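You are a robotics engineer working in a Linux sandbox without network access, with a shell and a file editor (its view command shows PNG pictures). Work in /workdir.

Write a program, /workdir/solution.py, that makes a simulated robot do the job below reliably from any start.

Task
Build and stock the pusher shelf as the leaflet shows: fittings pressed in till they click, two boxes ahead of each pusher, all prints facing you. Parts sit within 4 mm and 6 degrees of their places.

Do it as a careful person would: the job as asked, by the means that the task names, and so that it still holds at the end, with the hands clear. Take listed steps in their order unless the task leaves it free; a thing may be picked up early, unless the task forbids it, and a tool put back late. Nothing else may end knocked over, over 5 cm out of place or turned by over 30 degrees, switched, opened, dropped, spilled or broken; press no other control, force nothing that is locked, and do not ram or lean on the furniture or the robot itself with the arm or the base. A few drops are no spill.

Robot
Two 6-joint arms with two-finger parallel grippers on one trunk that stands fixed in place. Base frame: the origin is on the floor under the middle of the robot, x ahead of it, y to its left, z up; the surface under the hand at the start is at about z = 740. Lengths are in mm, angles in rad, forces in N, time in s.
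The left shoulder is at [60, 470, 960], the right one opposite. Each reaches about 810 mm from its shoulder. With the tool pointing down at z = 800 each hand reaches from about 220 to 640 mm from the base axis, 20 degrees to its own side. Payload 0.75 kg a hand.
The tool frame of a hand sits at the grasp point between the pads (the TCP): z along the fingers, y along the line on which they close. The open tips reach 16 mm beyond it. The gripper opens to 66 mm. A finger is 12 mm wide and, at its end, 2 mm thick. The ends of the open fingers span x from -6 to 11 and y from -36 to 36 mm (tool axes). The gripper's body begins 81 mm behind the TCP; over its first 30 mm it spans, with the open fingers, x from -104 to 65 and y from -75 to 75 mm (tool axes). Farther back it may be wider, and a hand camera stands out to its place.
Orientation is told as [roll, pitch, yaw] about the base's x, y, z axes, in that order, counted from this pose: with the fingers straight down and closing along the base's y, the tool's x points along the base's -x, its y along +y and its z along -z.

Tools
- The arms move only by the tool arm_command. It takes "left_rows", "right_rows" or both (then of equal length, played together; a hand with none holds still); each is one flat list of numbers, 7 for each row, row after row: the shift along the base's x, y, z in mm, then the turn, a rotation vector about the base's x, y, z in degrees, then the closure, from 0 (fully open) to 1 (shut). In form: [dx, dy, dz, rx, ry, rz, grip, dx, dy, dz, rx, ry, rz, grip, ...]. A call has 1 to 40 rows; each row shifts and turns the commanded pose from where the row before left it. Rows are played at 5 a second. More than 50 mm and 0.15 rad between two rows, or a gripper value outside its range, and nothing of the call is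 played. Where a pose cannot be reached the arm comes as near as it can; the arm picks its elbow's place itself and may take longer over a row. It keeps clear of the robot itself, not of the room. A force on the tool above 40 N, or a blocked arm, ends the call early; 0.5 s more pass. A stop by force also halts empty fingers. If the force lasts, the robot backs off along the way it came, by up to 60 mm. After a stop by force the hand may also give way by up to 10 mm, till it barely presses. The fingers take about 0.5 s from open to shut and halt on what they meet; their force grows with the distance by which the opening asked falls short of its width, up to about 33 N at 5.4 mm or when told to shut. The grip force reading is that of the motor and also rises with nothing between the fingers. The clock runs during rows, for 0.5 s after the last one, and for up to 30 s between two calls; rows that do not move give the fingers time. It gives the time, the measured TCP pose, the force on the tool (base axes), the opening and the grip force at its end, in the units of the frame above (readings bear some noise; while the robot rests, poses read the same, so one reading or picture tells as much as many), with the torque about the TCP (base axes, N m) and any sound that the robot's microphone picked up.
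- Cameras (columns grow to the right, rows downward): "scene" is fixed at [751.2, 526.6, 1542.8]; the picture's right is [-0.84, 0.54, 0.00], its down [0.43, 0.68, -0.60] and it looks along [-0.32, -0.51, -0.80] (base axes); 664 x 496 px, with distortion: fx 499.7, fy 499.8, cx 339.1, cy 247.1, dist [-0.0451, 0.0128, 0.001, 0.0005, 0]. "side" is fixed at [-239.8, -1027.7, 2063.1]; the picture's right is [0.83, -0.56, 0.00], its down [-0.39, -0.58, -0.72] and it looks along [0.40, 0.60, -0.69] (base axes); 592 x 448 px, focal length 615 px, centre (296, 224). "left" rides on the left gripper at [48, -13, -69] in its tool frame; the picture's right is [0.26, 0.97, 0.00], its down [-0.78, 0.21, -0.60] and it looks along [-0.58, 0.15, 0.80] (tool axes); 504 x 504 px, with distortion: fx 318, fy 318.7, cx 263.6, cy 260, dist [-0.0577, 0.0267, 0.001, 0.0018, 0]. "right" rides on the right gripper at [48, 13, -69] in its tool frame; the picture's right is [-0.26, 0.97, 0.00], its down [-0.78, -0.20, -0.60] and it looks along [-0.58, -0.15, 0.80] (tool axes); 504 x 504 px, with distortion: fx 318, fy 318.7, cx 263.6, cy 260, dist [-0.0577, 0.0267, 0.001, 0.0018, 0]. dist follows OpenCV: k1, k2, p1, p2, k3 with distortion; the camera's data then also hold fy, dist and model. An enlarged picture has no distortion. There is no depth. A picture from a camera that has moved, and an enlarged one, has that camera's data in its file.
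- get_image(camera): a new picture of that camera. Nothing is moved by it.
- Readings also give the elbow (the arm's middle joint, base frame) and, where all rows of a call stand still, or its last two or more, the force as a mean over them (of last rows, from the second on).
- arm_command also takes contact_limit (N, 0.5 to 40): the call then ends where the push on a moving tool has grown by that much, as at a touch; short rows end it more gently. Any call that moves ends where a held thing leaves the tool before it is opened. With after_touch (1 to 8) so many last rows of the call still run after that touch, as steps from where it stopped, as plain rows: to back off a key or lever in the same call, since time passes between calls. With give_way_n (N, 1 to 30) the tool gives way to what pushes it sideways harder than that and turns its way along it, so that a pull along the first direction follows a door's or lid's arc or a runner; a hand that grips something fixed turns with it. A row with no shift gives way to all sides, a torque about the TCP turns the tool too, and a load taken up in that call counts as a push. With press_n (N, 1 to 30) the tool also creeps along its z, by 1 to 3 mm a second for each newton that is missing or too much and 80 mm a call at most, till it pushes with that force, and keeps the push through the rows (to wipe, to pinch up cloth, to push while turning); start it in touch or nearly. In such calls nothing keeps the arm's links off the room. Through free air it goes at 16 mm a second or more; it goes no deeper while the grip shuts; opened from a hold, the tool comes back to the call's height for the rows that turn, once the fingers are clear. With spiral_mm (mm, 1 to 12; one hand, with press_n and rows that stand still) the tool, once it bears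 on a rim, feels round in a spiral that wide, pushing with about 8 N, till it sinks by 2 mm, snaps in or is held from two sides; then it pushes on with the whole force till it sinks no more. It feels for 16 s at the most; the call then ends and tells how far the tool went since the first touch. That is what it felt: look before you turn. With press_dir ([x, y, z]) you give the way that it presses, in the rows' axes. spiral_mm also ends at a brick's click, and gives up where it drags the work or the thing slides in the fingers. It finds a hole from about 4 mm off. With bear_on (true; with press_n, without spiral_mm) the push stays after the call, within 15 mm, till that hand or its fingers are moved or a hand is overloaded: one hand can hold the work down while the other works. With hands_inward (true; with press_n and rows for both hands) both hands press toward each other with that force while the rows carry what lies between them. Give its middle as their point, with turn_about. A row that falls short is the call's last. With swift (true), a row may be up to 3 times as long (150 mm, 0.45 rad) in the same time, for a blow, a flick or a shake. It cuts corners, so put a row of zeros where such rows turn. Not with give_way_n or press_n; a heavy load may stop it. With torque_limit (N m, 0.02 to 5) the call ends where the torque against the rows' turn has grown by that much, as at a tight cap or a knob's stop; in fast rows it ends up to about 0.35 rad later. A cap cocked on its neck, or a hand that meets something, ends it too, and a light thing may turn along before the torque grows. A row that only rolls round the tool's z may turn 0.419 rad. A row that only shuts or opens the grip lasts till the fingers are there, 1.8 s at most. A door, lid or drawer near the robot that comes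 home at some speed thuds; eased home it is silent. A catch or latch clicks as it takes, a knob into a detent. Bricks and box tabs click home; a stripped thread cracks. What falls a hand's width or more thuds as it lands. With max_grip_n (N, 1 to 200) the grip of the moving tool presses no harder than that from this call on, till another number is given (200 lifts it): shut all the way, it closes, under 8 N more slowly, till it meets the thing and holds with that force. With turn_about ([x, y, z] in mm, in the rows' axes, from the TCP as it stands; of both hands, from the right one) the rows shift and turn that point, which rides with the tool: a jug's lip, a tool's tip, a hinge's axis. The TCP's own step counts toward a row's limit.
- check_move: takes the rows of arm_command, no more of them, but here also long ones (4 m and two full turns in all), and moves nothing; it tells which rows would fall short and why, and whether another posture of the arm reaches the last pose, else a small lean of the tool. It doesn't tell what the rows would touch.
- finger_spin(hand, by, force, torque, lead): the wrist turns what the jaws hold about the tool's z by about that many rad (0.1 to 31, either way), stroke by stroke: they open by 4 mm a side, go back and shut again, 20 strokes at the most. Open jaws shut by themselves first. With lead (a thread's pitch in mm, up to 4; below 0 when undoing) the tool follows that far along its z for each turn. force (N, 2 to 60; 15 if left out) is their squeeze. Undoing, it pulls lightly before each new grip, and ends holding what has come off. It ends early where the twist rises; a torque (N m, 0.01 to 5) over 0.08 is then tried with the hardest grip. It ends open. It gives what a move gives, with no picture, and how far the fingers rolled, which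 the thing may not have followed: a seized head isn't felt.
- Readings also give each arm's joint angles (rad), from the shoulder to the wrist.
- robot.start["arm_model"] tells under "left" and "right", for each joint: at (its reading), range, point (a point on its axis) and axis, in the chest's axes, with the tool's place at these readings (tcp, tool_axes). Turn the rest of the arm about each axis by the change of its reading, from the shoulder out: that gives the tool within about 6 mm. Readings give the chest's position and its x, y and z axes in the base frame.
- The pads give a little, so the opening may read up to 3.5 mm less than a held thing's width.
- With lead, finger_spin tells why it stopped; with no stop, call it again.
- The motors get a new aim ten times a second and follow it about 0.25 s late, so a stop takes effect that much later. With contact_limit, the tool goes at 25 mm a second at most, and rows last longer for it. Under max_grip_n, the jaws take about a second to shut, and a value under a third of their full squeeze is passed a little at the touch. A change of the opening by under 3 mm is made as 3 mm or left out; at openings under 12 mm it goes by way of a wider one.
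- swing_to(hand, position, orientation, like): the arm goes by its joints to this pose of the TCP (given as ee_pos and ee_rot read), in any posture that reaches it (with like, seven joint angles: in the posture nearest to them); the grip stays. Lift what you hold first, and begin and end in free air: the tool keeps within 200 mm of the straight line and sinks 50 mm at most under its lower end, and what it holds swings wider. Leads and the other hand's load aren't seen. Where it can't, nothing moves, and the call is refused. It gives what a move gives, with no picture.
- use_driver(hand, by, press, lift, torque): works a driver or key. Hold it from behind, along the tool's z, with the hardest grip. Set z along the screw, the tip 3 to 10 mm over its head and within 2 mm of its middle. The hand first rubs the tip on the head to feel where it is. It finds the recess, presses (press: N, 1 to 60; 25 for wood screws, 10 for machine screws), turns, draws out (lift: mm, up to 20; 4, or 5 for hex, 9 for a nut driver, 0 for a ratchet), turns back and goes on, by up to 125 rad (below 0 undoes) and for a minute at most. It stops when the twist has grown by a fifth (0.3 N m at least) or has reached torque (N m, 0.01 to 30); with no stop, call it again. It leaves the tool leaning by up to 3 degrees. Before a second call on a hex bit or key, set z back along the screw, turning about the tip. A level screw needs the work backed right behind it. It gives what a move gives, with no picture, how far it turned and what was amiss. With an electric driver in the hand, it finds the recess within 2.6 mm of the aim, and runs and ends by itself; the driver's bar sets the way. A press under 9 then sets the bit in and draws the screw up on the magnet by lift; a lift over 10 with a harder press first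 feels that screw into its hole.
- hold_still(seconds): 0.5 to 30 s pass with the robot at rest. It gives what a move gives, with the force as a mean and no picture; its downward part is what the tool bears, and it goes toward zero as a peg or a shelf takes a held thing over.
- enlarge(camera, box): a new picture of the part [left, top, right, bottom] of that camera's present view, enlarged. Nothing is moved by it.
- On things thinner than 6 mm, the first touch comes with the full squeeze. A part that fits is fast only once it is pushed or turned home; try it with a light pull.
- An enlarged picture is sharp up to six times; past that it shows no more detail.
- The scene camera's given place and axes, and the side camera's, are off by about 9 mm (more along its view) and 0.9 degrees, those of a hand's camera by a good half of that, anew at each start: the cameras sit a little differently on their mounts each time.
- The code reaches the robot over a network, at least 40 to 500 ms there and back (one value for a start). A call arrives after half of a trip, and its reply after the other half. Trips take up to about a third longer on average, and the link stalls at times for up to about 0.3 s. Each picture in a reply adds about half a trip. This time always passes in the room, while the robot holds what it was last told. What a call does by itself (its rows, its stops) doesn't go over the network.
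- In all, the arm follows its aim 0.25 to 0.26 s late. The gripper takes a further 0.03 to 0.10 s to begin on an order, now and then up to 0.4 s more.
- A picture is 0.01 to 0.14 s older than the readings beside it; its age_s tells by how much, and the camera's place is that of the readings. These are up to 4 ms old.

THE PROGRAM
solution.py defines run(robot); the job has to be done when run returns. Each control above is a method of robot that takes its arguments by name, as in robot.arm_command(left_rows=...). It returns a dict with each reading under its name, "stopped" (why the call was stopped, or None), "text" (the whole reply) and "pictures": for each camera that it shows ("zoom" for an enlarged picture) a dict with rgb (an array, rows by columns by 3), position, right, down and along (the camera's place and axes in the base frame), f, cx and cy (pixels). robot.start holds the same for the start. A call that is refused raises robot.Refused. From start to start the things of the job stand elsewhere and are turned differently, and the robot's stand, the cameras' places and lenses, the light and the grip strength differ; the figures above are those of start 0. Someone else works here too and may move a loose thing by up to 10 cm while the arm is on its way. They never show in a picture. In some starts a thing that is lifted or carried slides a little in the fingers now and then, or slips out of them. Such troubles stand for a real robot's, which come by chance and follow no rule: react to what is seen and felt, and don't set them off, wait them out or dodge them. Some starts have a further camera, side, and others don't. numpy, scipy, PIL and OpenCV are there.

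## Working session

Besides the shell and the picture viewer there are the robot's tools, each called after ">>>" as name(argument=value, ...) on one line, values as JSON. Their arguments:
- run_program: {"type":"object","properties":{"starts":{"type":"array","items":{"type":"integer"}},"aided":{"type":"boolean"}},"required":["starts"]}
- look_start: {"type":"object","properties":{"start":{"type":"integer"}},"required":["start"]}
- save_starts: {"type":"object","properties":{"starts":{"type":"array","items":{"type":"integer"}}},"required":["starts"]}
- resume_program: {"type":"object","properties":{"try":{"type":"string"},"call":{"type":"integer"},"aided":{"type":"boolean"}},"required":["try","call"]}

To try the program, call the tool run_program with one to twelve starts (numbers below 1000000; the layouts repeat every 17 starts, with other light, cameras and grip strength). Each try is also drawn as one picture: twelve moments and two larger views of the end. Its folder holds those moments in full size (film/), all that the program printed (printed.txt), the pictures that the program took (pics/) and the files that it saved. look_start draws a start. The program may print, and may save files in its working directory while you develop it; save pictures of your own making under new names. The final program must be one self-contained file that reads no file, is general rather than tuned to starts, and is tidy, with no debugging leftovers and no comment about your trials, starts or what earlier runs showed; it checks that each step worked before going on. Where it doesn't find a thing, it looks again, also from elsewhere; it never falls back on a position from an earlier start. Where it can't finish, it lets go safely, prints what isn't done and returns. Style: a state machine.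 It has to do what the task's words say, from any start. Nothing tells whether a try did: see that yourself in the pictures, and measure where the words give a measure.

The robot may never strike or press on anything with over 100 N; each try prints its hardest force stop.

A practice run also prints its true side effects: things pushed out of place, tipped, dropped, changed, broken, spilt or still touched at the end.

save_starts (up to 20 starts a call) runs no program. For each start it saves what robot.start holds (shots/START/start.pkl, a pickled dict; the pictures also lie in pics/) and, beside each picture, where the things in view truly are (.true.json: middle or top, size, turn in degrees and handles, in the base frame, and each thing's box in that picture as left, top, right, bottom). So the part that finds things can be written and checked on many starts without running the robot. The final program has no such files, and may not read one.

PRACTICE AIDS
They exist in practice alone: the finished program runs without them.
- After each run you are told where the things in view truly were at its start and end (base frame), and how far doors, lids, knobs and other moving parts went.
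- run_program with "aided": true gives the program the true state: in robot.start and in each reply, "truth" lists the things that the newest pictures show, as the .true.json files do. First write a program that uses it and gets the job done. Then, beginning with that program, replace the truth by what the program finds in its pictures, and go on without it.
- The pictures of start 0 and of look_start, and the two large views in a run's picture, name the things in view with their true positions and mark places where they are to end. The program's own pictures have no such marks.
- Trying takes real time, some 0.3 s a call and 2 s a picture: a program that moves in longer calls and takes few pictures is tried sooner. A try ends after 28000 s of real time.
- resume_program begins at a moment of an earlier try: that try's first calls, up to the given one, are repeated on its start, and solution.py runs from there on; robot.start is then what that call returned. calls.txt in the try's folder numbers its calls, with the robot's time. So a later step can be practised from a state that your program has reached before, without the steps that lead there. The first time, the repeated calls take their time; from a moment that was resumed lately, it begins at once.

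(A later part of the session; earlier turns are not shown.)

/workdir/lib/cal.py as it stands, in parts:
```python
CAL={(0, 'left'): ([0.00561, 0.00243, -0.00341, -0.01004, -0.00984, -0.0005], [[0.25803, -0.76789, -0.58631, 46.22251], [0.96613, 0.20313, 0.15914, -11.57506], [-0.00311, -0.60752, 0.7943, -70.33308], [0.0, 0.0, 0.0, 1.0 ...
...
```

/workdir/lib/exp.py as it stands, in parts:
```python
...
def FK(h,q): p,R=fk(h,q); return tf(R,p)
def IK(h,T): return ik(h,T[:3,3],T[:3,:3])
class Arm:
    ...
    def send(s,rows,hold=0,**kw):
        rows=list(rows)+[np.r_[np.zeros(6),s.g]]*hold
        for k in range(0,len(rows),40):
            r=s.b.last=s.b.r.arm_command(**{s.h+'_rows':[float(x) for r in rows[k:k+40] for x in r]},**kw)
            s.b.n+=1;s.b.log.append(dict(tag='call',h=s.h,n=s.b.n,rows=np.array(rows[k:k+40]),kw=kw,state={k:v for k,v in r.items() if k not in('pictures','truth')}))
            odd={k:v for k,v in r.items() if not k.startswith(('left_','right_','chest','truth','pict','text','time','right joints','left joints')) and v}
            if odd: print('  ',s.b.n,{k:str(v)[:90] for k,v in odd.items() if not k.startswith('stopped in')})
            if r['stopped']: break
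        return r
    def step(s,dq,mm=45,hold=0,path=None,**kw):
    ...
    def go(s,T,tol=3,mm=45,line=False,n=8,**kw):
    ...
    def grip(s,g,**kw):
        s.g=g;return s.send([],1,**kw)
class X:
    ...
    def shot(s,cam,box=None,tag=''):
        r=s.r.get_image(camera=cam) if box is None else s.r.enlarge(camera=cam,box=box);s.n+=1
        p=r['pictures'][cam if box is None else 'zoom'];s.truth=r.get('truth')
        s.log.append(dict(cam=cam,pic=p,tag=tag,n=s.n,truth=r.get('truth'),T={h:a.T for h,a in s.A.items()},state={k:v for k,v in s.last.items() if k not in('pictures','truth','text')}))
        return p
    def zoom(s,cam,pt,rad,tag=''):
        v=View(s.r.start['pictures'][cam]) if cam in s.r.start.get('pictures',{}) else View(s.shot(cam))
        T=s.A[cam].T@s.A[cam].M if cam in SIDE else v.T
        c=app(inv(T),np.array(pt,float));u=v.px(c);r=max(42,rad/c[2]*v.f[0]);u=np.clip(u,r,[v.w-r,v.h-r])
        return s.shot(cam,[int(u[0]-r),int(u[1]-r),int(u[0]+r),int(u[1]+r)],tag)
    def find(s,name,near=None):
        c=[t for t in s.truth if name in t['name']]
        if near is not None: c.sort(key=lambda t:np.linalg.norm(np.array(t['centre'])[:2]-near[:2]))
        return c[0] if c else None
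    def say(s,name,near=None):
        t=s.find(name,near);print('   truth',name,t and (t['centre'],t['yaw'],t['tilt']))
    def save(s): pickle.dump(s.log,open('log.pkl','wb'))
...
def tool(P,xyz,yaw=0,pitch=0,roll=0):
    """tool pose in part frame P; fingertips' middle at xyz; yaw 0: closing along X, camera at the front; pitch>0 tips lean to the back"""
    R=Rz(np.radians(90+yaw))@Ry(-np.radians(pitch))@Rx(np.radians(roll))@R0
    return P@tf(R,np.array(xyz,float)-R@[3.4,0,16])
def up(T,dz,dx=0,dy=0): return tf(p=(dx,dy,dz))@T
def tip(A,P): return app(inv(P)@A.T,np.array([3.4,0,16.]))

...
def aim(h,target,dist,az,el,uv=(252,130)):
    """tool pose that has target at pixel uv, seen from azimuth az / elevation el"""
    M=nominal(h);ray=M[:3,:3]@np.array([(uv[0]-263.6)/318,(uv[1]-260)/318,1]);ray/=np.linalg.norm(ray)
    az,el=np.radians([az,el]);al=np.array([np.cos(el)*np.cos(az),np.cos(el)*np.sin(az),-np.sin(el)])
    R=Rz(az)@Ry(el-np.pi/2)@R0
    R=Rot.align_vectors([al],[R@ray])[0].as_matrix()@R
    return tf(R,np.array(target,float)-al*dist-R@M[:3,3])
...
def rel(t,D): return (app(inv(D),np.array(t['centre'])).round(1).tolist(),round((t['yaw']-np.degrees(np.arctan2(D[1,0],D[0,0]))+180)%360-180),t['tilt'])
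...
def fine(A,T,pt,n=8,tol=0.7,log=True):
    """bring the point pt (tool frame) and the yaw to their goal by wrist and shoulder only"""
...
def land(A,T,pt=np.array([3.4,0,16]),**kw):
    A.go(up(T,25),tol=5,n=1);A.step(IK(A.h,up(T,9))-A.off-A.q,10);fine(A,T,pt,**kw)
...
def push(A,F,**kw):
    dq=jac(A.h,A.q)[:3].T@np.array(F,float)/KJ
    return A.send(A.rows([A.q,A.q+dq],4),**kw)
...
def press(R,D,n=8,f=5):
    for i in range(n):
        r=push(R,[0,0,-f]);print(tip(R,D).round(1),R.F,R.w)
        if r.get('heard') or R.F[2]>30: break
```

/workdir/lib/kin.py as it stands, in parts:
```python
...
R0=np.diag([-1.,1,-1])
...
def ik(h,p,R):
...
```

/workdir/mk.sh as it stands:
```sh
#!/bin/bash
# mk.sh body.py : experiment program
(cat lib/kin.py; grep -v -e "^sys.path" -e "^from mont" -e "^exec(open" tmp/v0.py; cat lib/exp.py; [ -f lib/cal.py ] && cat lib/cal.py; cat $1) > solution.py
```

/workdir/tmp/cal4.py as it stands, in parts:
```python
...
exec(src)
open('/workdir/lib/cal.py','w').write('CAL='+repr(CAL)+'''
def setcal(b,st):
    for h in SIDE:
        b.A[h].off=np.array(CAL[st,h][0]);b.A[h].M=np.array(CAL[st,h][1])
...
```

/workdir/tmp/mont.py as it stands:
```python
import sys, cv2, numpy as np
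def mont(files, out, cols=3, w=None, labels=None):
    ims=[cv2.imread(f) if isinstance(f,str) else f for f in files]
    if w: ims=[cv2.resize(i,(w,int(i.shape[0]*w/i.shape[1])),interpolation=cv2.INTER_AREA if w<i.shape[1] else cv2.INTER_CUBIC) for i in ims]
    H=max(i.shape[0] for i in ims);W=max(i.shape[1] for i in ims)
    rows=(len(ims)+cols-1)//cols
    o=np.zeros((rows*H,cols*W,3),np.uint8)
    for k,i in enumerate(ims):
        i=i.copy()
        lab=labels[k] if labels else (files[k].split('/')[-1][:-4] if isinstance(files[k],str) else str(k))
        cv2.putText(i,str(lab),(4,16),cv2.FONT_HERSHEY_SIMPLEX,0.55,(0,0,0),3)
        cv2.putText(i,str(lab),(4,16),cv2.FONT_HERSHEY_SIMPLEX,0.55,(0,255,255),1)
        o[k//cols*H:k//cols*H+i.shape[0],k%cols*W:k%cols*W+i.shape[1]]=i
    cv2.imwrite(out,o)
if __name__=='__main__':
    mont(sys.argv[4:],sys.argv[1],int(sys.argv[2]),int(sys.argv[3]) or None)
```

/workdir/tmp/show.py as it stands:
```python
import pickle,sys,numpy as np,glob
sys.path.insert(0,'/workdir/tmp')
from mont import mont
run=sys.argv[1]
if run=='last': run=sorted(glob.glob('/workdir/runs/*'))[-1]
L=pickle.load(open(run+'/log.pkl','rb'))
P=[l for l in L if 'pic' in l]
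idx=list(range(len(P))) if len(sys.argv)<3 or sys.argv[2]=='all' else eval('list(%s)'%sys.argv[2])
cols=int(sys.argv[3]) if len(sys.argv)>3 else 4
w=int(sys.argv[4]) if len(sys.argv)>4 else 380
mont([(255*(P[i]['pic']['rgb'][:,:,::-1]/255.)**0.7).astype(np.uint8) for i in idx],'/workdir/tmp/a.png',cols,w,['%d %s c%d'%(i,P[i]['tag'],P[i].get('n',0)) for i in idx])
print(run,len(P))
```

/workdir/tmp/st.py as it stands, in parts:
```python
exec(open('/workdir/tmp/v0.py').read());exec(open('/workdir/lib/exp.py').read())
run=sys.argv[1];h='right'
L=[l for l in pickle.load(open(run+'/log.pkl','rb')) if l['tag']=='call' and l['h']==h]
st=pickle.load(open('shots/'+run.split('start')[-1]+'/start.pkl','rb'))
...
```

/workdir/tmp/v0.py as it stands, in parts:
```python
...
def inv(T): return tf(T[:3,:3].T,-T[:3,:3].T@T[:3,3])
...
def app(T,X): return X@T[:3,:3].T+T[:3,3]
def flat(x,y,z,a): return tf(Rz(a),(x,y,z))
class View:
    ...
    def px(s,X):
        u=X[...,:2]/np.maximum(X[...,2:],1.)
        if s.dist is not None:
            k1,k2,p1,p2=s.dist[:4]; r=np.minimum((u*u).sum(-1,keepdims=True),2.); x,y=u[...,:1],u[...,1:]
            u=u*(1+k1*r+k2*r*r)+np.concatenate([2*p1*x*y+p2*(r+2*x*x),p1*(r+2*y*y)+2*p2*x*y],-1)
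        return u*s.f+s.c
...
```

View /workdir/tmp/a.png

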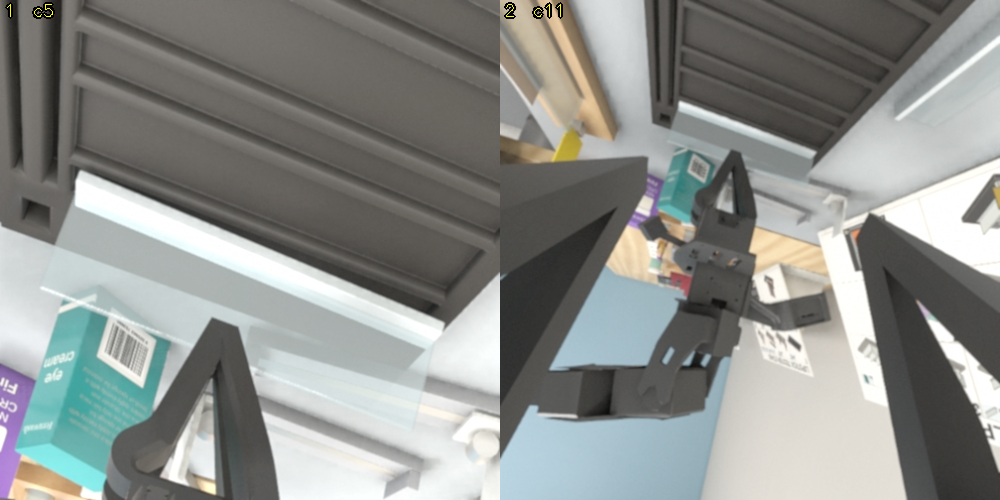

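```bash
cd /workdir; for r in 019 020 021; do echo $r; tail -1 runs/${r}_start0/calls.txt; tail -6 runs/${r}_start0/printed.txt; done
```

```text
019
21 27.0 s enlarge
creep [  0.6  -1.5 -10.7] [ 0.1  1.5 -5.1] [ 0.2 -1.4 -4.2] [-0.3  0.6  0.3] [-0.2  0.1 -0.4]
[0.47 0.38 4.72] [-0.3 -1.   1.5] 46.0
28.8 33.1
   truth track ([567.0, -252.0, 868.0], -95.0, 1)
creep [ -2.8   3.5 -10.5] [ 1.1 -3.3 -5.2] [0.8 2.9 2. ] [ 0.1 -0.   0.1]
([47.0, 7.0, 25.0], 0, 0) [45.9   7.49 22.23]
020
28 51.8 s enlarge
   1 {'the right tool went since the first touch': '[-3.1, -3.0, -2.8]'}
chest axes: [[1.0, 0.0, 0.0003], [0.0, 1.0, 0.0], [-0.0003, 0.0, 1.0]]
([45.0, 7.0, 21.0], 1, 1) [45.46  8.23 16.3 ] [ 0.6  1.5 15. ] 28.8 [491.0, -29.0, 748.0] 47.6
chest axes: [[1.0, 0.0, 0.0008], [0.0, 1.0, 0.0002], [-0.0008, -0.0002, 1.0]]
([45.0, 8.0, 21.0], 1, 1) [45.2   8.66 16.01] [-11.9 -10.2  29.4] 28.8 [491.0, -29.0, 748.0] 51.1
021
48 82.5 s arm_command
  File "solution.py", line 348, in run
    r=R.send([np.r_[0,0,-2,0,0,0,1]]*2,hold=3);print(tip(R,D),b.last['right_mean force'])
                                                              ~~~~~~^^^^^^^^^^^^^^^^^^^^
KeyError: 'right_mean force'
```

```bash
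cd /workdir; cat > tmp/e.py <<'EOF'
def run(robot):
    b=X(robot);setcal(b,0);L,R=b.A['left'],b.A['right']
    b.last=robot.hold_still(seconds=0.5);R.g=1
    try:
        R.go(up(R.T,130),n=0,line=True);b.shot('scene');b.say('deck');t=b.find('deck');D=flat(*t['centre'][:2],741,np.radians(t['yaw']));b.say('track',D[:3,3])
        L.go(aim('left',app(D,np.array([0,-40,20.])),330,-75,35),n=0)
        P=flat(328,-44,741,np.radians(-84));R.g=0.7
        T=tool(P,(0,0,44),90);R.go(up(T,90),n=0);land(R,T);b.shot('right');R.grip(1);print(R.w,tip(R,P));b.shot('right')
        R.go(up(R.T,60),n=0,line=True);print(R.F,R.w);b.shot('right');b.shot('left')
        T=tool(D,(-14,-69.5,16+40+5),90);R.go(up(T,45),n=0);land(R,T);c=app(D,np.array([-14,-69.5,30.]))
        b.shot('right');b.zoom('left',c,120);print(rel(b.find('fence',c),D))
    finally: b.save()
EOF
./mk.sh tmp/e.py
```

```text
(no output)
```

>>> resume_program(try="021_start0", call=48, aided=true)

```text
start 0: the program ran to its end; ended at 117 s after 33 calls; force stops 1, the hardest at 40 N; side effects: push fence is still touched; picture: runs/028_start0/film.png
truly, at the start (base frame, mm): pusher shelf deck middle [493.0, -25.0, 748.0], turned -90.0 degrees; eye cream box middle [364.0, 176.0, 781.0], turned -174.0 degrees; eye cream box middle [455.0, -206.0, 781.0], turned -36.0 degrees; neck cream box middle [609.0, 360.0, 781.0], turned 85.0 degrees; neck cream box middle [392.0, -316.0, 781.0], turned 159.0 degrees; hand cream box middle [335.0, 313.0, 781.0], turned 103.0 degrees; hand cream box middle [294.0, -343.0, 781.0], turned -167.0 degrees; price strip middle [288.0, -48.0, 764.0], turned -84.0 degrees; lane divider middle [557.0, 194.0, 745.0], turned 132.0 degrees; lane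 divider middle [629.0, 57.0, 745.0], turned -3.0 degrees; lane divider middle [411.0, 274.0, 745.0], turned 162.0 degrees; lane divider middle [533.0, 292.0, 762.0], turned -86.0 degrees; front fence middle [328.0, -44.0, 771.0], turned -84.0 degrees; pusher track middle [585.0, -178.0, 750.0], turned 97.0 degrees; pusher track middle [570.0, -254.0, 750.0], turned -96.0 degrees; pusher track middle [498.0, -364.0, 751.0], turned -155.0 degrees
truly, at the end (base frame, mm): pusher shelf deck middle [491.0, -29.0, 748.0], turned -89.0 degrees; eye cream box middle [364.0, 176.0, 781.0], turned -174.0 degrees; eye cream box middle [455.0, -206.0, 781.0], turned -36.0 degrees; neck cream box middle [609.0, 360.0, 781.0], turned 85.0 degrees; neck cream box middle [392.0, -316.0, 781.0], turned 159.0 degrees; hand cream box middle [335.0, 313.0, 781.0], turned 103.0 degrees; hand cream box middle [294.0, -343.0, 781.0], turned -167.0 degrees; price strip middle [287.0, -49.0, 764.0], turned -84.0 degrees; lane divider middle [557.0, 194.0, 745.0], turned 132.0 degrees; lane divider middle [629.0, 57.0, 745.0], turned -3.0 degrees; lane divider middle [411.0, 274.0, 745.0], turned 162.0 degrees; lane divider middle [533.0, 292.0, 762.0], turned -86.0 degrees; front fence middle [422.0, -15.0, 789.0], turned -89.0 degrees; pusher track middle [585.0, -178.0, 750.0], turned 97.0 degrees; pusher track middle [500.0, -71.0, 762.0], turned -89.0 degrees; pusher track middle [498.0, -364.0, 751.0], turned -155.0 degrees
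   1 {'stops so far': '1, the hardest at 40 N'}
   truth deck ([491.0, -29.0, 748.0], -89.0, 0)
   truth track ([500.0, -71.0, 762.0], -89.0, 0)
   3 {'stops so far': '1, the hardest at 40 N'}
   4 {'stops so far': '1, the hardest at 40 N'}
   5 {'stops so far': '1, the hardest at 40 N'}
   6 {'stops so far': '1, the hardest at 40 N'}
   7 {'stops so far': '1, the hardest at 40 N'}
   8 {'stops so far': '1, the hardest at 40 N'}
   9 {'stops so far': '1, the hardest at 40 N'}
   10 {'stops so far': '1, the hardest at 40 N'}
   11 {'stops so far': '1, the hardest at 40 N'}
   12 {'stops so far': '1, the hardest at 40 N'}
   13 {'stops so far': '1, the hardest at 40 N'}
fine [ 0.1  0.7 -7.6 -0.3] [-1.4 -2.4 -4.6  0.3] [1.1 1.  0.5 0.3] [ 1.   0.9  1.6 -0.6] [-1.3  0.   1.5  0.1] [-0.6 -0.9  1.5  0.1] [ 0.9 -0.7  1.4 -0.1] [ 0.   0.3  1.4 -0.1] [ 0.4 -0.2 -0.1]
   15 {'stops so far': '1, the hardest at 40 N'}
2.9 [ 1.12 -0.5  42.63]
   17 {'stops so far': '1, the hardest at 40 N'}
[-0.2  1.  -3.2] 2.9
   20 {'stops so far': '1, the hardest at 40 N'}
   21 {'stops so far': '1, the hardest at 40 N'}
   22 {'stops so far': '1, the hardest at 40 N'}
   23 {'stops so far': '1, the hardest at 40 N'}
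   24 {'stops so far': '1, the hardest at 40 N'}
   25 {'stops so far': '1, the hardest at 40 N'}
   26 {'stops so far': '1, the hardest at 40 N'}
   27 {'stops so far': '1, the hardest at 40 N'}
   28 {'stops so far': '1, the hardest at 40 N'}
   29 {'stops so far': '1, the hardest at 40 N'}
fine [ 0.2  0.7 -7.1  0.2] [ 1.5 -0.5 -0.8 -0.3] [-0.7  1.7  2.   0. ] [1.  0.3 2.5 0.1] [ 0.2  0.6  0.9 -0.3] [-0.6 -0.8 -0.9 -0.2] [0.8 0.2 0.6 0.3] [-1.3 -0.4  1.2 -0. ] [-0.3  0.5 -0. ]
([-16.2, -68.7, 48.0], 0, 1)
```

```bash
cd /workdir; python3 tmp/show.py last "range(1,8)" 4 480; cat runs/028_start0/calls.txt | tail -1
```

```text
/workdir/runs/028_start0 8
81 117.0 s enlarge
```

View /workdir/tmp/a.png

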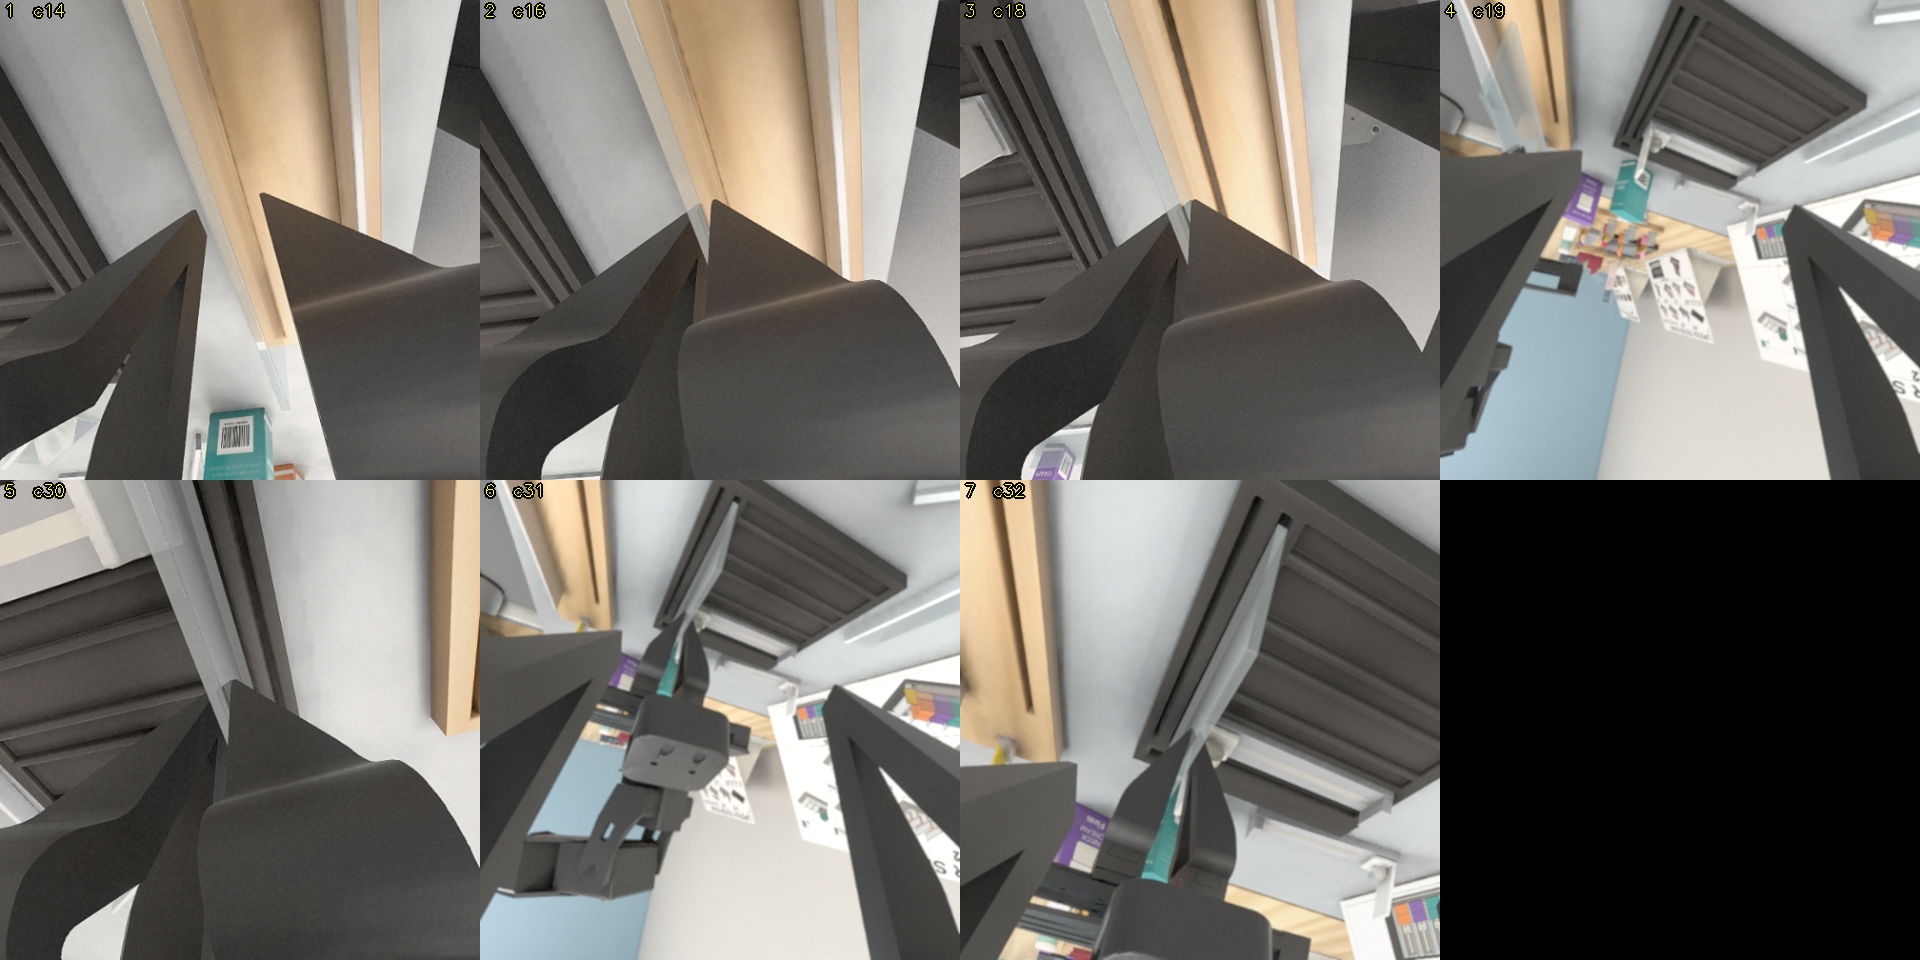

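```bash
cd /workdir; sed -i "s/if not k.startswith(('left_','right_','chest'/if not k.startswith(('stops so','left_','right_','chest'/" lib/exp.py; cat > tmp/e.py <<'EOF'
def run(robot):
    b=X(robot);setcal(b,0);L,R=b.A['left'],b.A['right']
    b.last=robot.hold_still(seconds=0.5);R.g=1
    try:
        D=flat(491,-29,741,np.radians(-89));c=app(D,np.array([-14,-69.5,30.]))
        fine(R,tool(D,(-12.5,-70,60),90),np.array([3.4,0,56]),n=3)
        b.shot('left');print(rel(b.find('fence',c),D))
        for i in range(3):
            R.step(IK('right',up(R.T,-4))-R.off-R.q,4);b.shot('left');print(tip(R,D),R.F,rel(b.find('fence',c),D))
        press(R,D,9);b.zoom('left',c,120);print(rel(b.find('fence',c),D));b.say('deck')
    finally: b.save()
EOF
./mk.sh tmp/e.py
```

```text
(no output)
```

>>> resume_program(try="028_start0", call=81, aided=true)

```text
start 0: the program ran to its end; ended at 132 s after 16 calls; force stops 1, the hardest at 40 N; side effects: push fence is still touched; picture: runs/029_start0/film.png
truly, at the start (base frame, mm): pusher shelf deck middle [493.0, -25.0, 748.0], turned -90.0 degrees; eye cream box middle [364.0, 176.0, 781.0], turned -174.0 degrees; eye cream box middle [455.0, -206.0, 781.0], turned -36.0 degrees; neck cream box middle [609.0, 360.0, 781.0], turned 85.0 degrees; neck cream box middle [392.0, -316.0, 781.0], turned 159.0 degrees; hand cream box middle [335.0, 313.0, 781.0], turned 103.0 degrees; hand cream box middle [294.0, -343.0, 781.0], turned -167.0 degrees; price strip middle [288.0, -48.0, 764.0], turned -84.0 degrees; lane divider middle [557.0, 194.0, 745.0], turned 132.0 degrees; lane divider middle [629.0, 57.0, 745.0], turned -3.0 degrees; lane divider middle [411.0, 274.0, 745.0], turned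 162.0 degrees; lane divider middle [533.0, 292.0, 762.0], turned -86.0 degrees; front fence middle [328.0, -44.0, 771.0], turned -84.0 degrees; pusher track middle [585.0, -178.0, 750.0], turned 97.0 degrees; pusher track middle [570.0, -254.0, 750.0], turned -96.0 degrees; pusher track middle [498.0, -364.0, 751.0], turned -155.0 degrees
truly, at the end (base frame, mm): pusher shelf deck middle [491.0, -29.0, 748.0], turned -89.0 degrees; eye cream box middle [364.0, 176.0, 781.0], turned -174.0 degrees; eye cream box middle [455.0, -206.0, 781.0], turned -36.0 degrees; neck cream box middle [609.0, 360.0, 781.0], turned 85.0 degrees; neck cream box middle [392.0, -316.0, 781.0], turned 159.0 degrees; hand cream box middle [335.0, 313.0, 781.0], turned 103.0 degrees; hand cream box middle [294.0, -343.0, 781.0], turned -167.0 degrees; price strip middle [287.0, -49.0, 764.0], turned -84.0 degrees; lane divider middle [557.0, 194.0, 745.0], turned 132.0 degrees; lane divider middle [629.0, 57.0, 745.0], turned -3.0 degrees; lane divider middle [411.0, 274.0, 745.0], turned 162.0 degrees; lane divider middle [533.0, 292.0, 762.0], turned -86.0 degrees; front fence middle [422.0, -16.0, 773.0], turned -89.0 degrees; pusher track middle [585.0, -178.0, 750.0], turned 97.0 degrees; pusher track middle [500.0, -71.0, 762.0], turned -89.0 degrees; pusher track middle [498.0, -364.0, 751.0], turned -155.0 degrees
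fine [-2.  -2.   0.6 -0.1] [ 0.1  1.   1.1 -0. ] [1.  1.7 1.  0.1] [ 0.6 -0.3  0. ]
([-12.3, -71.8, 47.0], 0, 0)
[-11.38 -70.19  54.48] [-1.8 -2.2  3.3] ([-12.2, -70.8, 42.0], 0, 0)
[-12.34 -69.39  53.77] [ 0.2 -0.4  5.3] ([-13.2, -69.8, 41.0], 0, 1)
[-12.75 -68.65  48.17] [2.3 3.5 2.4] ([-14.2, -68.8, 36.0], 0, 1)
[-12.6 -68.6  45.6] [-1.4 -2.2  6.3] 2.9
[-12.9 -68.2  44.6] [ 0.9 -0.5 11.8] 2.9
[-13.  -68.1  44.4] [ 0.  -0.2 16.3] 2.9
   13 {'heard': 'snap'}
[-13.4 -67.9  43.5] [-0.4  0.6 20.6] 2.9
([-14.2, -68.8, 32.0], 0, 0)
   truth deck ([491.0, -29.0, 748.0], -89.0, 0)
```

```bash
cd /workdir
cat > tmp/e.py <<'EOF'
def run(robot):
    b=X(robot);setcal(b,0);L,R=b.A['left'],b.A['right']
    b.last=robot.hold_still(seconds=0.5);R.g=1
    try:
        D=flat(491,-29,741,np.radians(-89));c=app(D,np.array([42,-50,70.]))
        push(R,[0,0,18]);R.grip(0.8);R.go(up(R.T,130),n=0,line=True)
        L.go(aim('left',c,330,-88,22),n=0)
        P=flat(455,-206,741,np.radians(-36));R.g=0.2
        T=tool(P,(0,0,82-22),90);R.go(up(T,90),n=0);land(R,T,n=3);b.shot('right');R.grip(1);print(R.w,tip(R,P));b.shot('right')
        R.go(up(R.T,100),n=0,line=True)
        T=tool(D,(42,-82,60+63),90);R.go(up(T,45),n=0);land(R,T,n=4)
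        def st(): b.zoom('left',c,90);print(tip(R,D),R.F,R.w,rel(b.find('eye',c),D))
        st()
        for i in range(3):
            R.go(tool(D,(42,-71+10*i,123),90),n=0,mm=6,line=True);st()
        R.go(tool(D,(42,-51,105),90),n=1,mm=6,line=True);st()
        R.go(tool(D,(42,-52,82),90),n=1,mm=6,line=True);st()
        R.grip(0.4);st();R.go(up(R.T,60),n=0,line=True);st()
    finally: b.save()
EOF
./mk.sh tmp/e.py; tail -1 runs/029_start0/calls.txt
```

```text
97 131.8 s enlarge
```

>>> resume_program(try="029_start0", call=97, aided=true)

```text
start 0: the program ran to its end; ended at 177 s after 43 calls; force stops 0; side effects: none; picture: runs/030_start0/film.png
truly, at the start (base frame, mm): pusher shelf deck middle [493.0, -25.0, 748.0], turned -90.0 degrees; eye cream box middle [364.0, 176.0, 781.0], turned -174.0 degrees; eye cream box middle [455.0, -206.0, 781.0], turned -36.0 degrees; neck cream box middle [609.0, 360.0, 781.0], turned 85.0 degrees; neck cream box middle [392.0, -316.0, 781.0], turned 159.0 degrees; hand cream box middle [335.0, 313.0, 781.0], turned 103.0 degrees; hand cream box middle [294.0, -343.0, 781.0], turned -167.0 degrees; price strip middle [288.0, -48.0, 764.0], turned -84.0 degrees; lane divider middle [557.0, 194.0, 745.0], turned 132.0 degrees; lane divider middle [629.0, 57.0, 745.0], turned -3.0 degrees; lane divider middle [411.0, 274.0, 745.0], turned 162.0 degrees; lane divider middle [533.0, 292.0, 762.0], turned -86.0 degrees; front fence middle [328.0, -44.0, 771.0], turned -84.0 degrees; pusher track middle [585.0, -178.0, 750.0], turned 97.0 degrees; pusher track middle [570.0, -254.0, 750.0], turned -96.0 degrees; pusher track middle [498.0, -364.0, 751.0], turned -155.0 degrees
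truly, at the end (base frame, mm): pusher shelf deck middle [490.0, -30.0, 748.0], turned -89.0 degrees; eye cream box middle [364.0, 176.0, 781.0], turned -174.0 degrees; eye cream box middle [438.0, -73.0, 801.0], turned -89.0 degrees; neck cream box middle [609.0, 360.0, 781.0], turned 85.0 degrees; neck cream box middle [392.0, -316.0, 781.0], turned 159.0 degrees; hand cream box middle [335.0, 313.0, 781.0], turned 103.0 degrees; hand cream box middle [294.0, -343.0, 781.0], turned -167.0 degrees; price strip middle [287.0, -49.0, 764.0], turned -84.0 degrees; lane divider middle [557.0, 194.0, 745.0], turned 132.0 degrees; lane divider middle [629.0, 57.0, 745.0], turned -3.0 degrees; lane divider middle [411.0, 274.0, 745.0], turned 162.0 degrees; lane divider middle [533.0, 292.0, 762.0], turned -86.0 degrees; front fence middle [421.0, -17.0, 773.0], turned -89.0 degrees; pusher track middle [585.0, -178.0, 750.0], turned 97.0 degrees; pusher track middle [499.0, -71.0, 762.0], turned -89.0 degrees; pusher track middle [498.0, -364.0, 751.0], turned -155.0 degrees
fine [ 1.8 -0.1 -7.5 -0.3] [ 0.8  1.  -2.7  0.4] [ 0.2  0.6 -0.7 -0.4] [-0.2  0.3 -0.3]
26.2 [ 0.35 -0.63 59.81]
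fine [-0.9  0.  -7.8  0. ] [ 0.9  0.6 -2.2 -0.1] [ 1.2  1.1  1.  -0.2] [-0.4  0.4  1.5 -0.3] [ 0.1  0.  -0.2]
[ 42.45 -81.57 121.46] [-0.9 -1.   0.5] 26.2 ([42.6, -82.8, 101.0], 0, 0)
[ 40.55 -73.37 123.99] [-6.1 -7.1 -0.8] 26.2 ([40.7, -73.7, 104.0], 0, 0)
[ 40.18 -63.67 123.41] [-5.3 -5.8 -0.8] 26.2 ([39.9, -63.7, 103.0], 1, 0)
[ 41.01 -49.95 121.84] [-6.7 -6.8 -0.1] 26.2 ([41.1, -50.7, 101.0], 0, 0)
[ 42.5  -49.25 106.73] [-0.1  1.   1.4] 26.2 ([42.1, -49.7, 86.0], 0, 1)
[ 43.18 -50.77  82.86] [0.9 0.8 2.1] 26.2 ([43.1, -51.8, 62.0], 0, 0)
[ 44.69 -51.01  81.06] [-1.7 -2.1  1.1] 39.3 ([43.1, -53.8, 60.0], 0, 0)
[ 44.43 -50.32 136.63] [ 0.1 -0.2 -2.4] 39.3 ([43.1, -53.8, 60.0], 0, 0)
```

```bash
cd /workdir; python3 tmp/show.py last "[0,1]+list(range(3,18,2))" 5 380; cat runs/030_start0/calls.txt | tail -1
```

```text
/workdir/runs/030_start0 18
140 176.3 s enlarge
```

View /workdir/tmp/a.png

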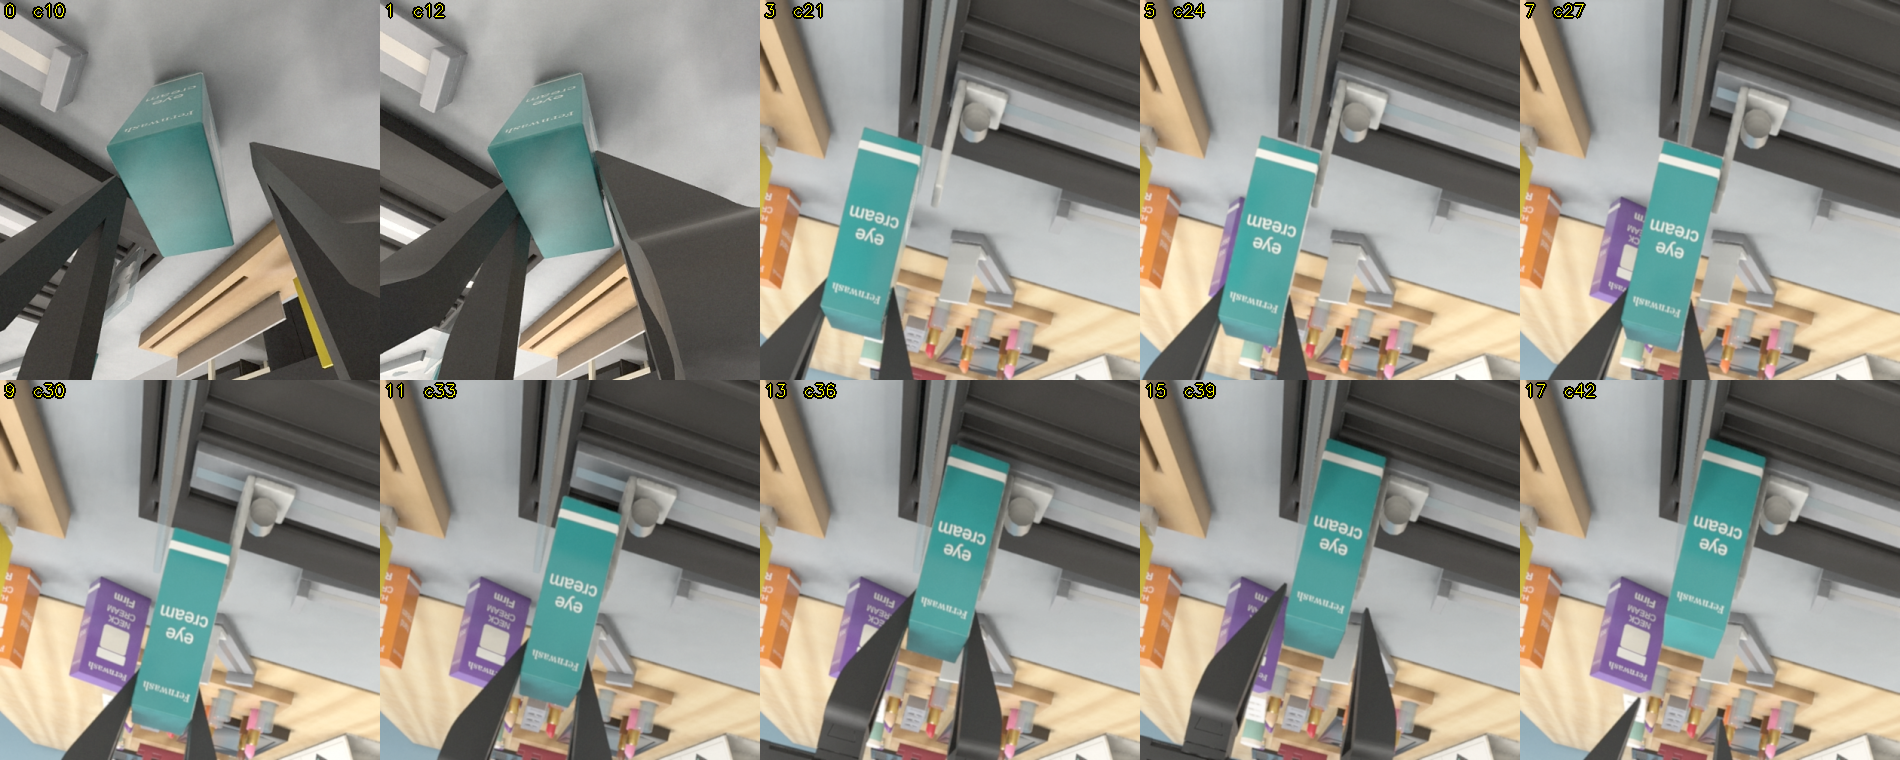

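```bash
cd /workdir
cat > tmp/e.py <<'EOF'
def run(robot):
    b=X(robot);setcal(b,0);L,R=b.A['left'],b.A['right']
    b.last=robot.hold_still(seconds=0.5);R.g=0.2
    try:
        D=flat(490,-30,741,np.radians(-89));c=app(D,np.array([42,-50,70.]))
        R.go(up(R.T,30),n=0)
        P=flat(392,-316,741,np.radians(159))
        T=tool(P,(0,0,82-14),-90);print(IK('right',T));R.go(up(T,90),n=0);land(R,T,n=3);R.grip(1);print(R.w,tip(R,P))
        R.go(up(R.T,100),n=0,line=True)
        T=tool(D,(42,-108,68+66),-90);print(IK('right',T));R.go(up(T,20),n=0);land(R,T,n=3)
        def st(): b.zoom('left',c,90);print(tip(R,D),R.F,R.w,rel(b.find('neck',c),D),rel(b.find('eye',c),D))
        st()
        R.go(tool(D,(42,-70,134),-90),n=0,mm=8,line=True);st()
        R.go(tool(D,(42,-49,134),-90),n=1,mm=8,line=True);st()
        R.go(tool(D,(42,-50,106),-90),n=1,mm=8,line=True);st()
        R.grip(0.45);st();R.go(up(R.T,40),n=0,line=True);st()
    finally: b.save()
EOF
./mk.sh tmp/e.py
```

```text
(no output)
```

>>> resume_program(try="030_start0", call=140, aided=true)

```text
start 0: the program ran to its end; ended at 217 s after 33 calls; force stops 0; side effects: none; picture: runs/031_start0/film.png
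truly, at the start (base frame, mm): pusher shelf deck middle [493.0, -25.0, 748.0], turned -90.0 degrees; eye cream box middle [364.0, 176.0, 781.0], turned -174.0 degrees; eye cream box middle [455.0, -206.0, 781.0], turned -36.0 degrees; neck cream box middle [609.0, 360.0, 781.0], turned 85.0 degrees; neck cream box middle [392.0, -316.0, 781.0], turned 159.0 degrees; hand cream box middle [335.0, 313.0, 781.0], turned 103.0 degrees; hand cream box middle [294.0, -343.0, 781.0], turned -167.0 degrees; price strip middle [288.0, -48.0, 764.0], turned -84.0 degrees; lane divider middle [557.0, 194.0, 745.0], turned 132.0 degrees; lane divider middle [629.0, 57.0, 745.0], turned -3.0 degrees; lane divider middle [411.0, 274.0, 745.0], turned 162.0 degrees; lane divider middle [533.0, 292.0, 762.0], turned -86.0 degrees; front fence middle [328.0, -44.0, 771.0], turned -84.0 degrees; pusher track middle [585.0, -178.0, 750.0], turned 97.0 degrees; pusher track middle [570.0, -254.0, 750.0], turned -96.0 degrees; pusher track middle [498.0, -364.0, 751.0], turned -155.0 degrees
truly, at the end (base frame, mm): pusher shelf deck middle [490.0, -30.0, 748.0], turned -89.0 degrees; eye cream box middle [364.0, 176.0, 781.0], turned -174.0 degrees; eye cream box middle [466.0, -74.0, 801.0], turned -89.0 degrees; neck cream box middle [609.0, 360.0, 781.0], turned 85.0 degrees; neck cream box middle [438.0, -75.0, 805.0], turned -89.0 degrees; hand cream box middle [335.0, 313.0, 781.0], turned 103.0 degrees; hand cream box middle [294.0, -343.0, 781.0], turned -167.0 degrees; price strip middle [287.0, -49.0, 764.0], turned -84.0 degrees; lane divider middle [557.0, 194.0, 745.0], turned 132.0 degrees; lane divider middle [629.0, 57.0, 745.0], turned -3.0 degrees; lane divider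 middle [411.0, 274.0, 745.0], turned 162.0 degrees; lane divider middle [533.0, 292.0, 762.0], turned -86.0 degrees; front fence middle [421.0, -17.0, 773.0], turned -89.0 degrees; pusher track middle [585.0, -178.0, 750.0], turned 97.0 degrees; pusher track middle [499.0, -71.0, 762.0], turned -89.0 degrees; pusher track middle [498.0, -364.0, 751.0], turned -155.0 degrees
[ 0.44  0.3   2.03  0.    0.82 -2.33]
fine [ -0.2  -2.8 -10.    0. ] [ 0.6  1.5 -2.8 -0.1] [ 0.3 -0.1 -1.6 -0.3] [ 0.2 -0.2 -0.2]
26.5 [ 0.21  0.04 69.48]
[0.88 0.61 1.24 0.   1.29 2.44]
fine [ -0.8   0.7 -10.5   0.2] [ 1.2  0.5 -5.4  0.2] [ 0.6  1.3 -0.1 -0.3] [ 0.3 -0.1 -0.2]
[  43.32 -108.67  134.13] [-1.8 -2.1  0.2] 26.2 ([43.1, -109.8, 104.0], 0, 0) ([42.1, -52.7, 60.0], 0, 0)
[ 39.03 -73.87 132.96] [-6.9 -5.7 -1.3] 26.2 ([38.7, -74.7, 103.0], 0, 1) ([41.2, -46.7, 60.0], 0, 1)
[ 41.26 -51.06 133.9 ] [-7.9 -5.8 -1.7] 26.2 ([41.1, -50.7, 104.0], 0, 0) ([43.6, -23.8, 60.0], 0, 0)
[ 43.42 -49.1  104.83] [2.1 1.6 0.7] 26.2 ([43.1, -49.8, 75.0], -1, 0) ([43.6, -21.8, 60.0], 0, 0)
[ 43.6  -49.64 104.43] [-1.4 -1.7  1.8] 36.3 ([44.1, -52.8, 64.0], 0, 0) ([43.6, -24.8, 60.0], 0, 0)
[ 42.53 -48.16 142.79] [ 0.9  0.9 -2.2] 36.3 ([44.1, -52.8, 64.0], 0, 0) ([43.6, -24.8, 60.0], 0, 0)
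```

```bash
cd /workdir; python3 tmp/show.py last "list(range(1,12,2))" 6 320; cat runs/031_start0/calls.txt | tail -1
```

```text
/workdir/runs/031_start0 12
173 216.7 s enlarge
```

View /workdir/tmp/a.png

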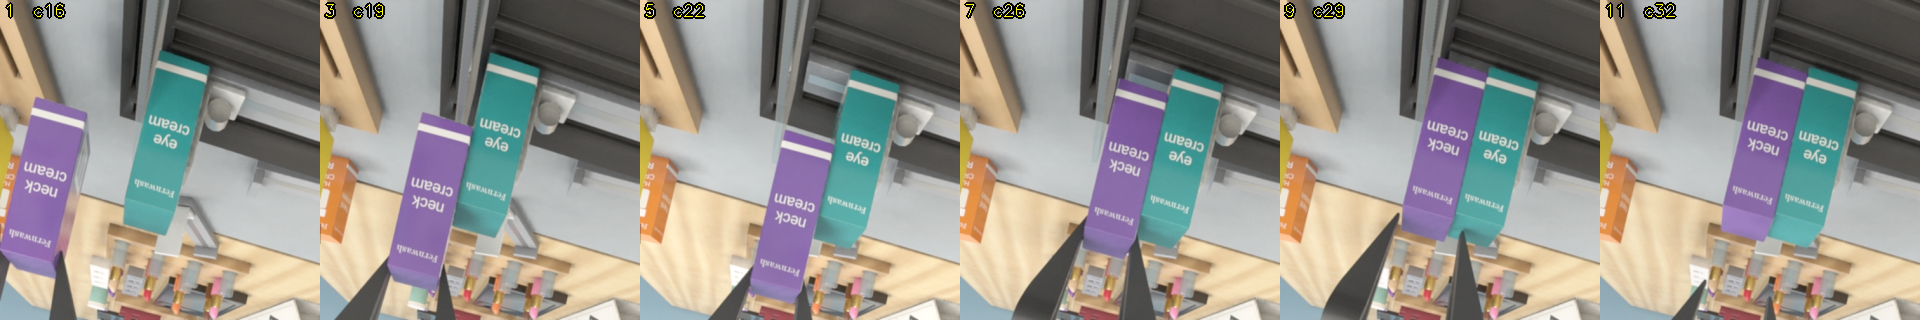

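```bash
cd /workdir
cat > tmp/meas.py <<'EOF'
exec(open('/workdir/tmp/v0.py').read());exec(open('/workdir/lib/exp.py').read());exec(open('/workdir/lib/cal.py').read())
def load(run,i,st=0):
    l=[l for l in pickle.load(open(run+'/log.pkl','rb')) if 'pic' in l][i];v=View(l['pic']);h=l['cam'];s=l['state']
    q=ik(h,np.array(s[h+'_ee_pos']),Rot.from_euler('xyz',s[h+'_ee_rot']).as_matrix()@R0)
    v.T=FK(h,q+np.array(CAL[st,h][0]))@np.array(CAL[st,h][1]);return v
def rect(v,P,ax,ay,val,xr,yr,k=6,step=10):
    X,Y=np.meshgrid(np.arange(xr[0],xr[1],1/k),np.arange(yr[1],yr[0],-1/k));Q=np.full(X.shape+(3,),float(val));Q[...,ax]=X;Q[...,ay]=Y
    u=v.px(app(inv(v.T)@P,Q)).astype(np.float32);im=cv2.remap((255*(v.rgb[:,:,::-1]/255.)**0.8).astype(np.uint8),u,None,cv2.INTER_CUBIC)
    for x in range(xr[0]//step*step+step,xr[1],step):
        for y in range(yr[0]//step*step+step,yr[1],step): cv2.circle(im,(int((x-xr[0])*k),int((yr[1]-y)*k)),1,(0,0,255),-1)
        cv2.putText(im,str(x),(int((x-xr[0])*k)-10,12),0,.35,(255,0,0),1)
    for y in range(yr[0]//step*step+step,yr[1],step): cv2.putText(im,str(y),(0,int((yr[1]-y)*k)+4),0,.35,(255,0,0),1)
    return im
def out(ims,name='a'):
    H=max(i.shape[0] for i in ims);cv2.imwrite('/workdir/tmp/%s.png'%name,np.hstack([np.pad(i,((0,H-i.shape[0]),(0,4),(0,0))) for i in ims]))
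EOF
cat > tmp/k.py <<'EOF'
exec(open('/workdir/tmp/meas.py').read())
P=flat(308,-46,741,np.radians(-84))
v=load('runs/004_start0',25);w=load('runs/004_start0',36)
out([rect(v,P,0,1,16,(70,160),(-50,50)),rect(v,P,0,2,0,(70,160),(0,120)),rect(w,P,0,1,16,(-130,-40),(-50,50))])
EOF
python3 tmp/k.py
```

```text
(no output)
```

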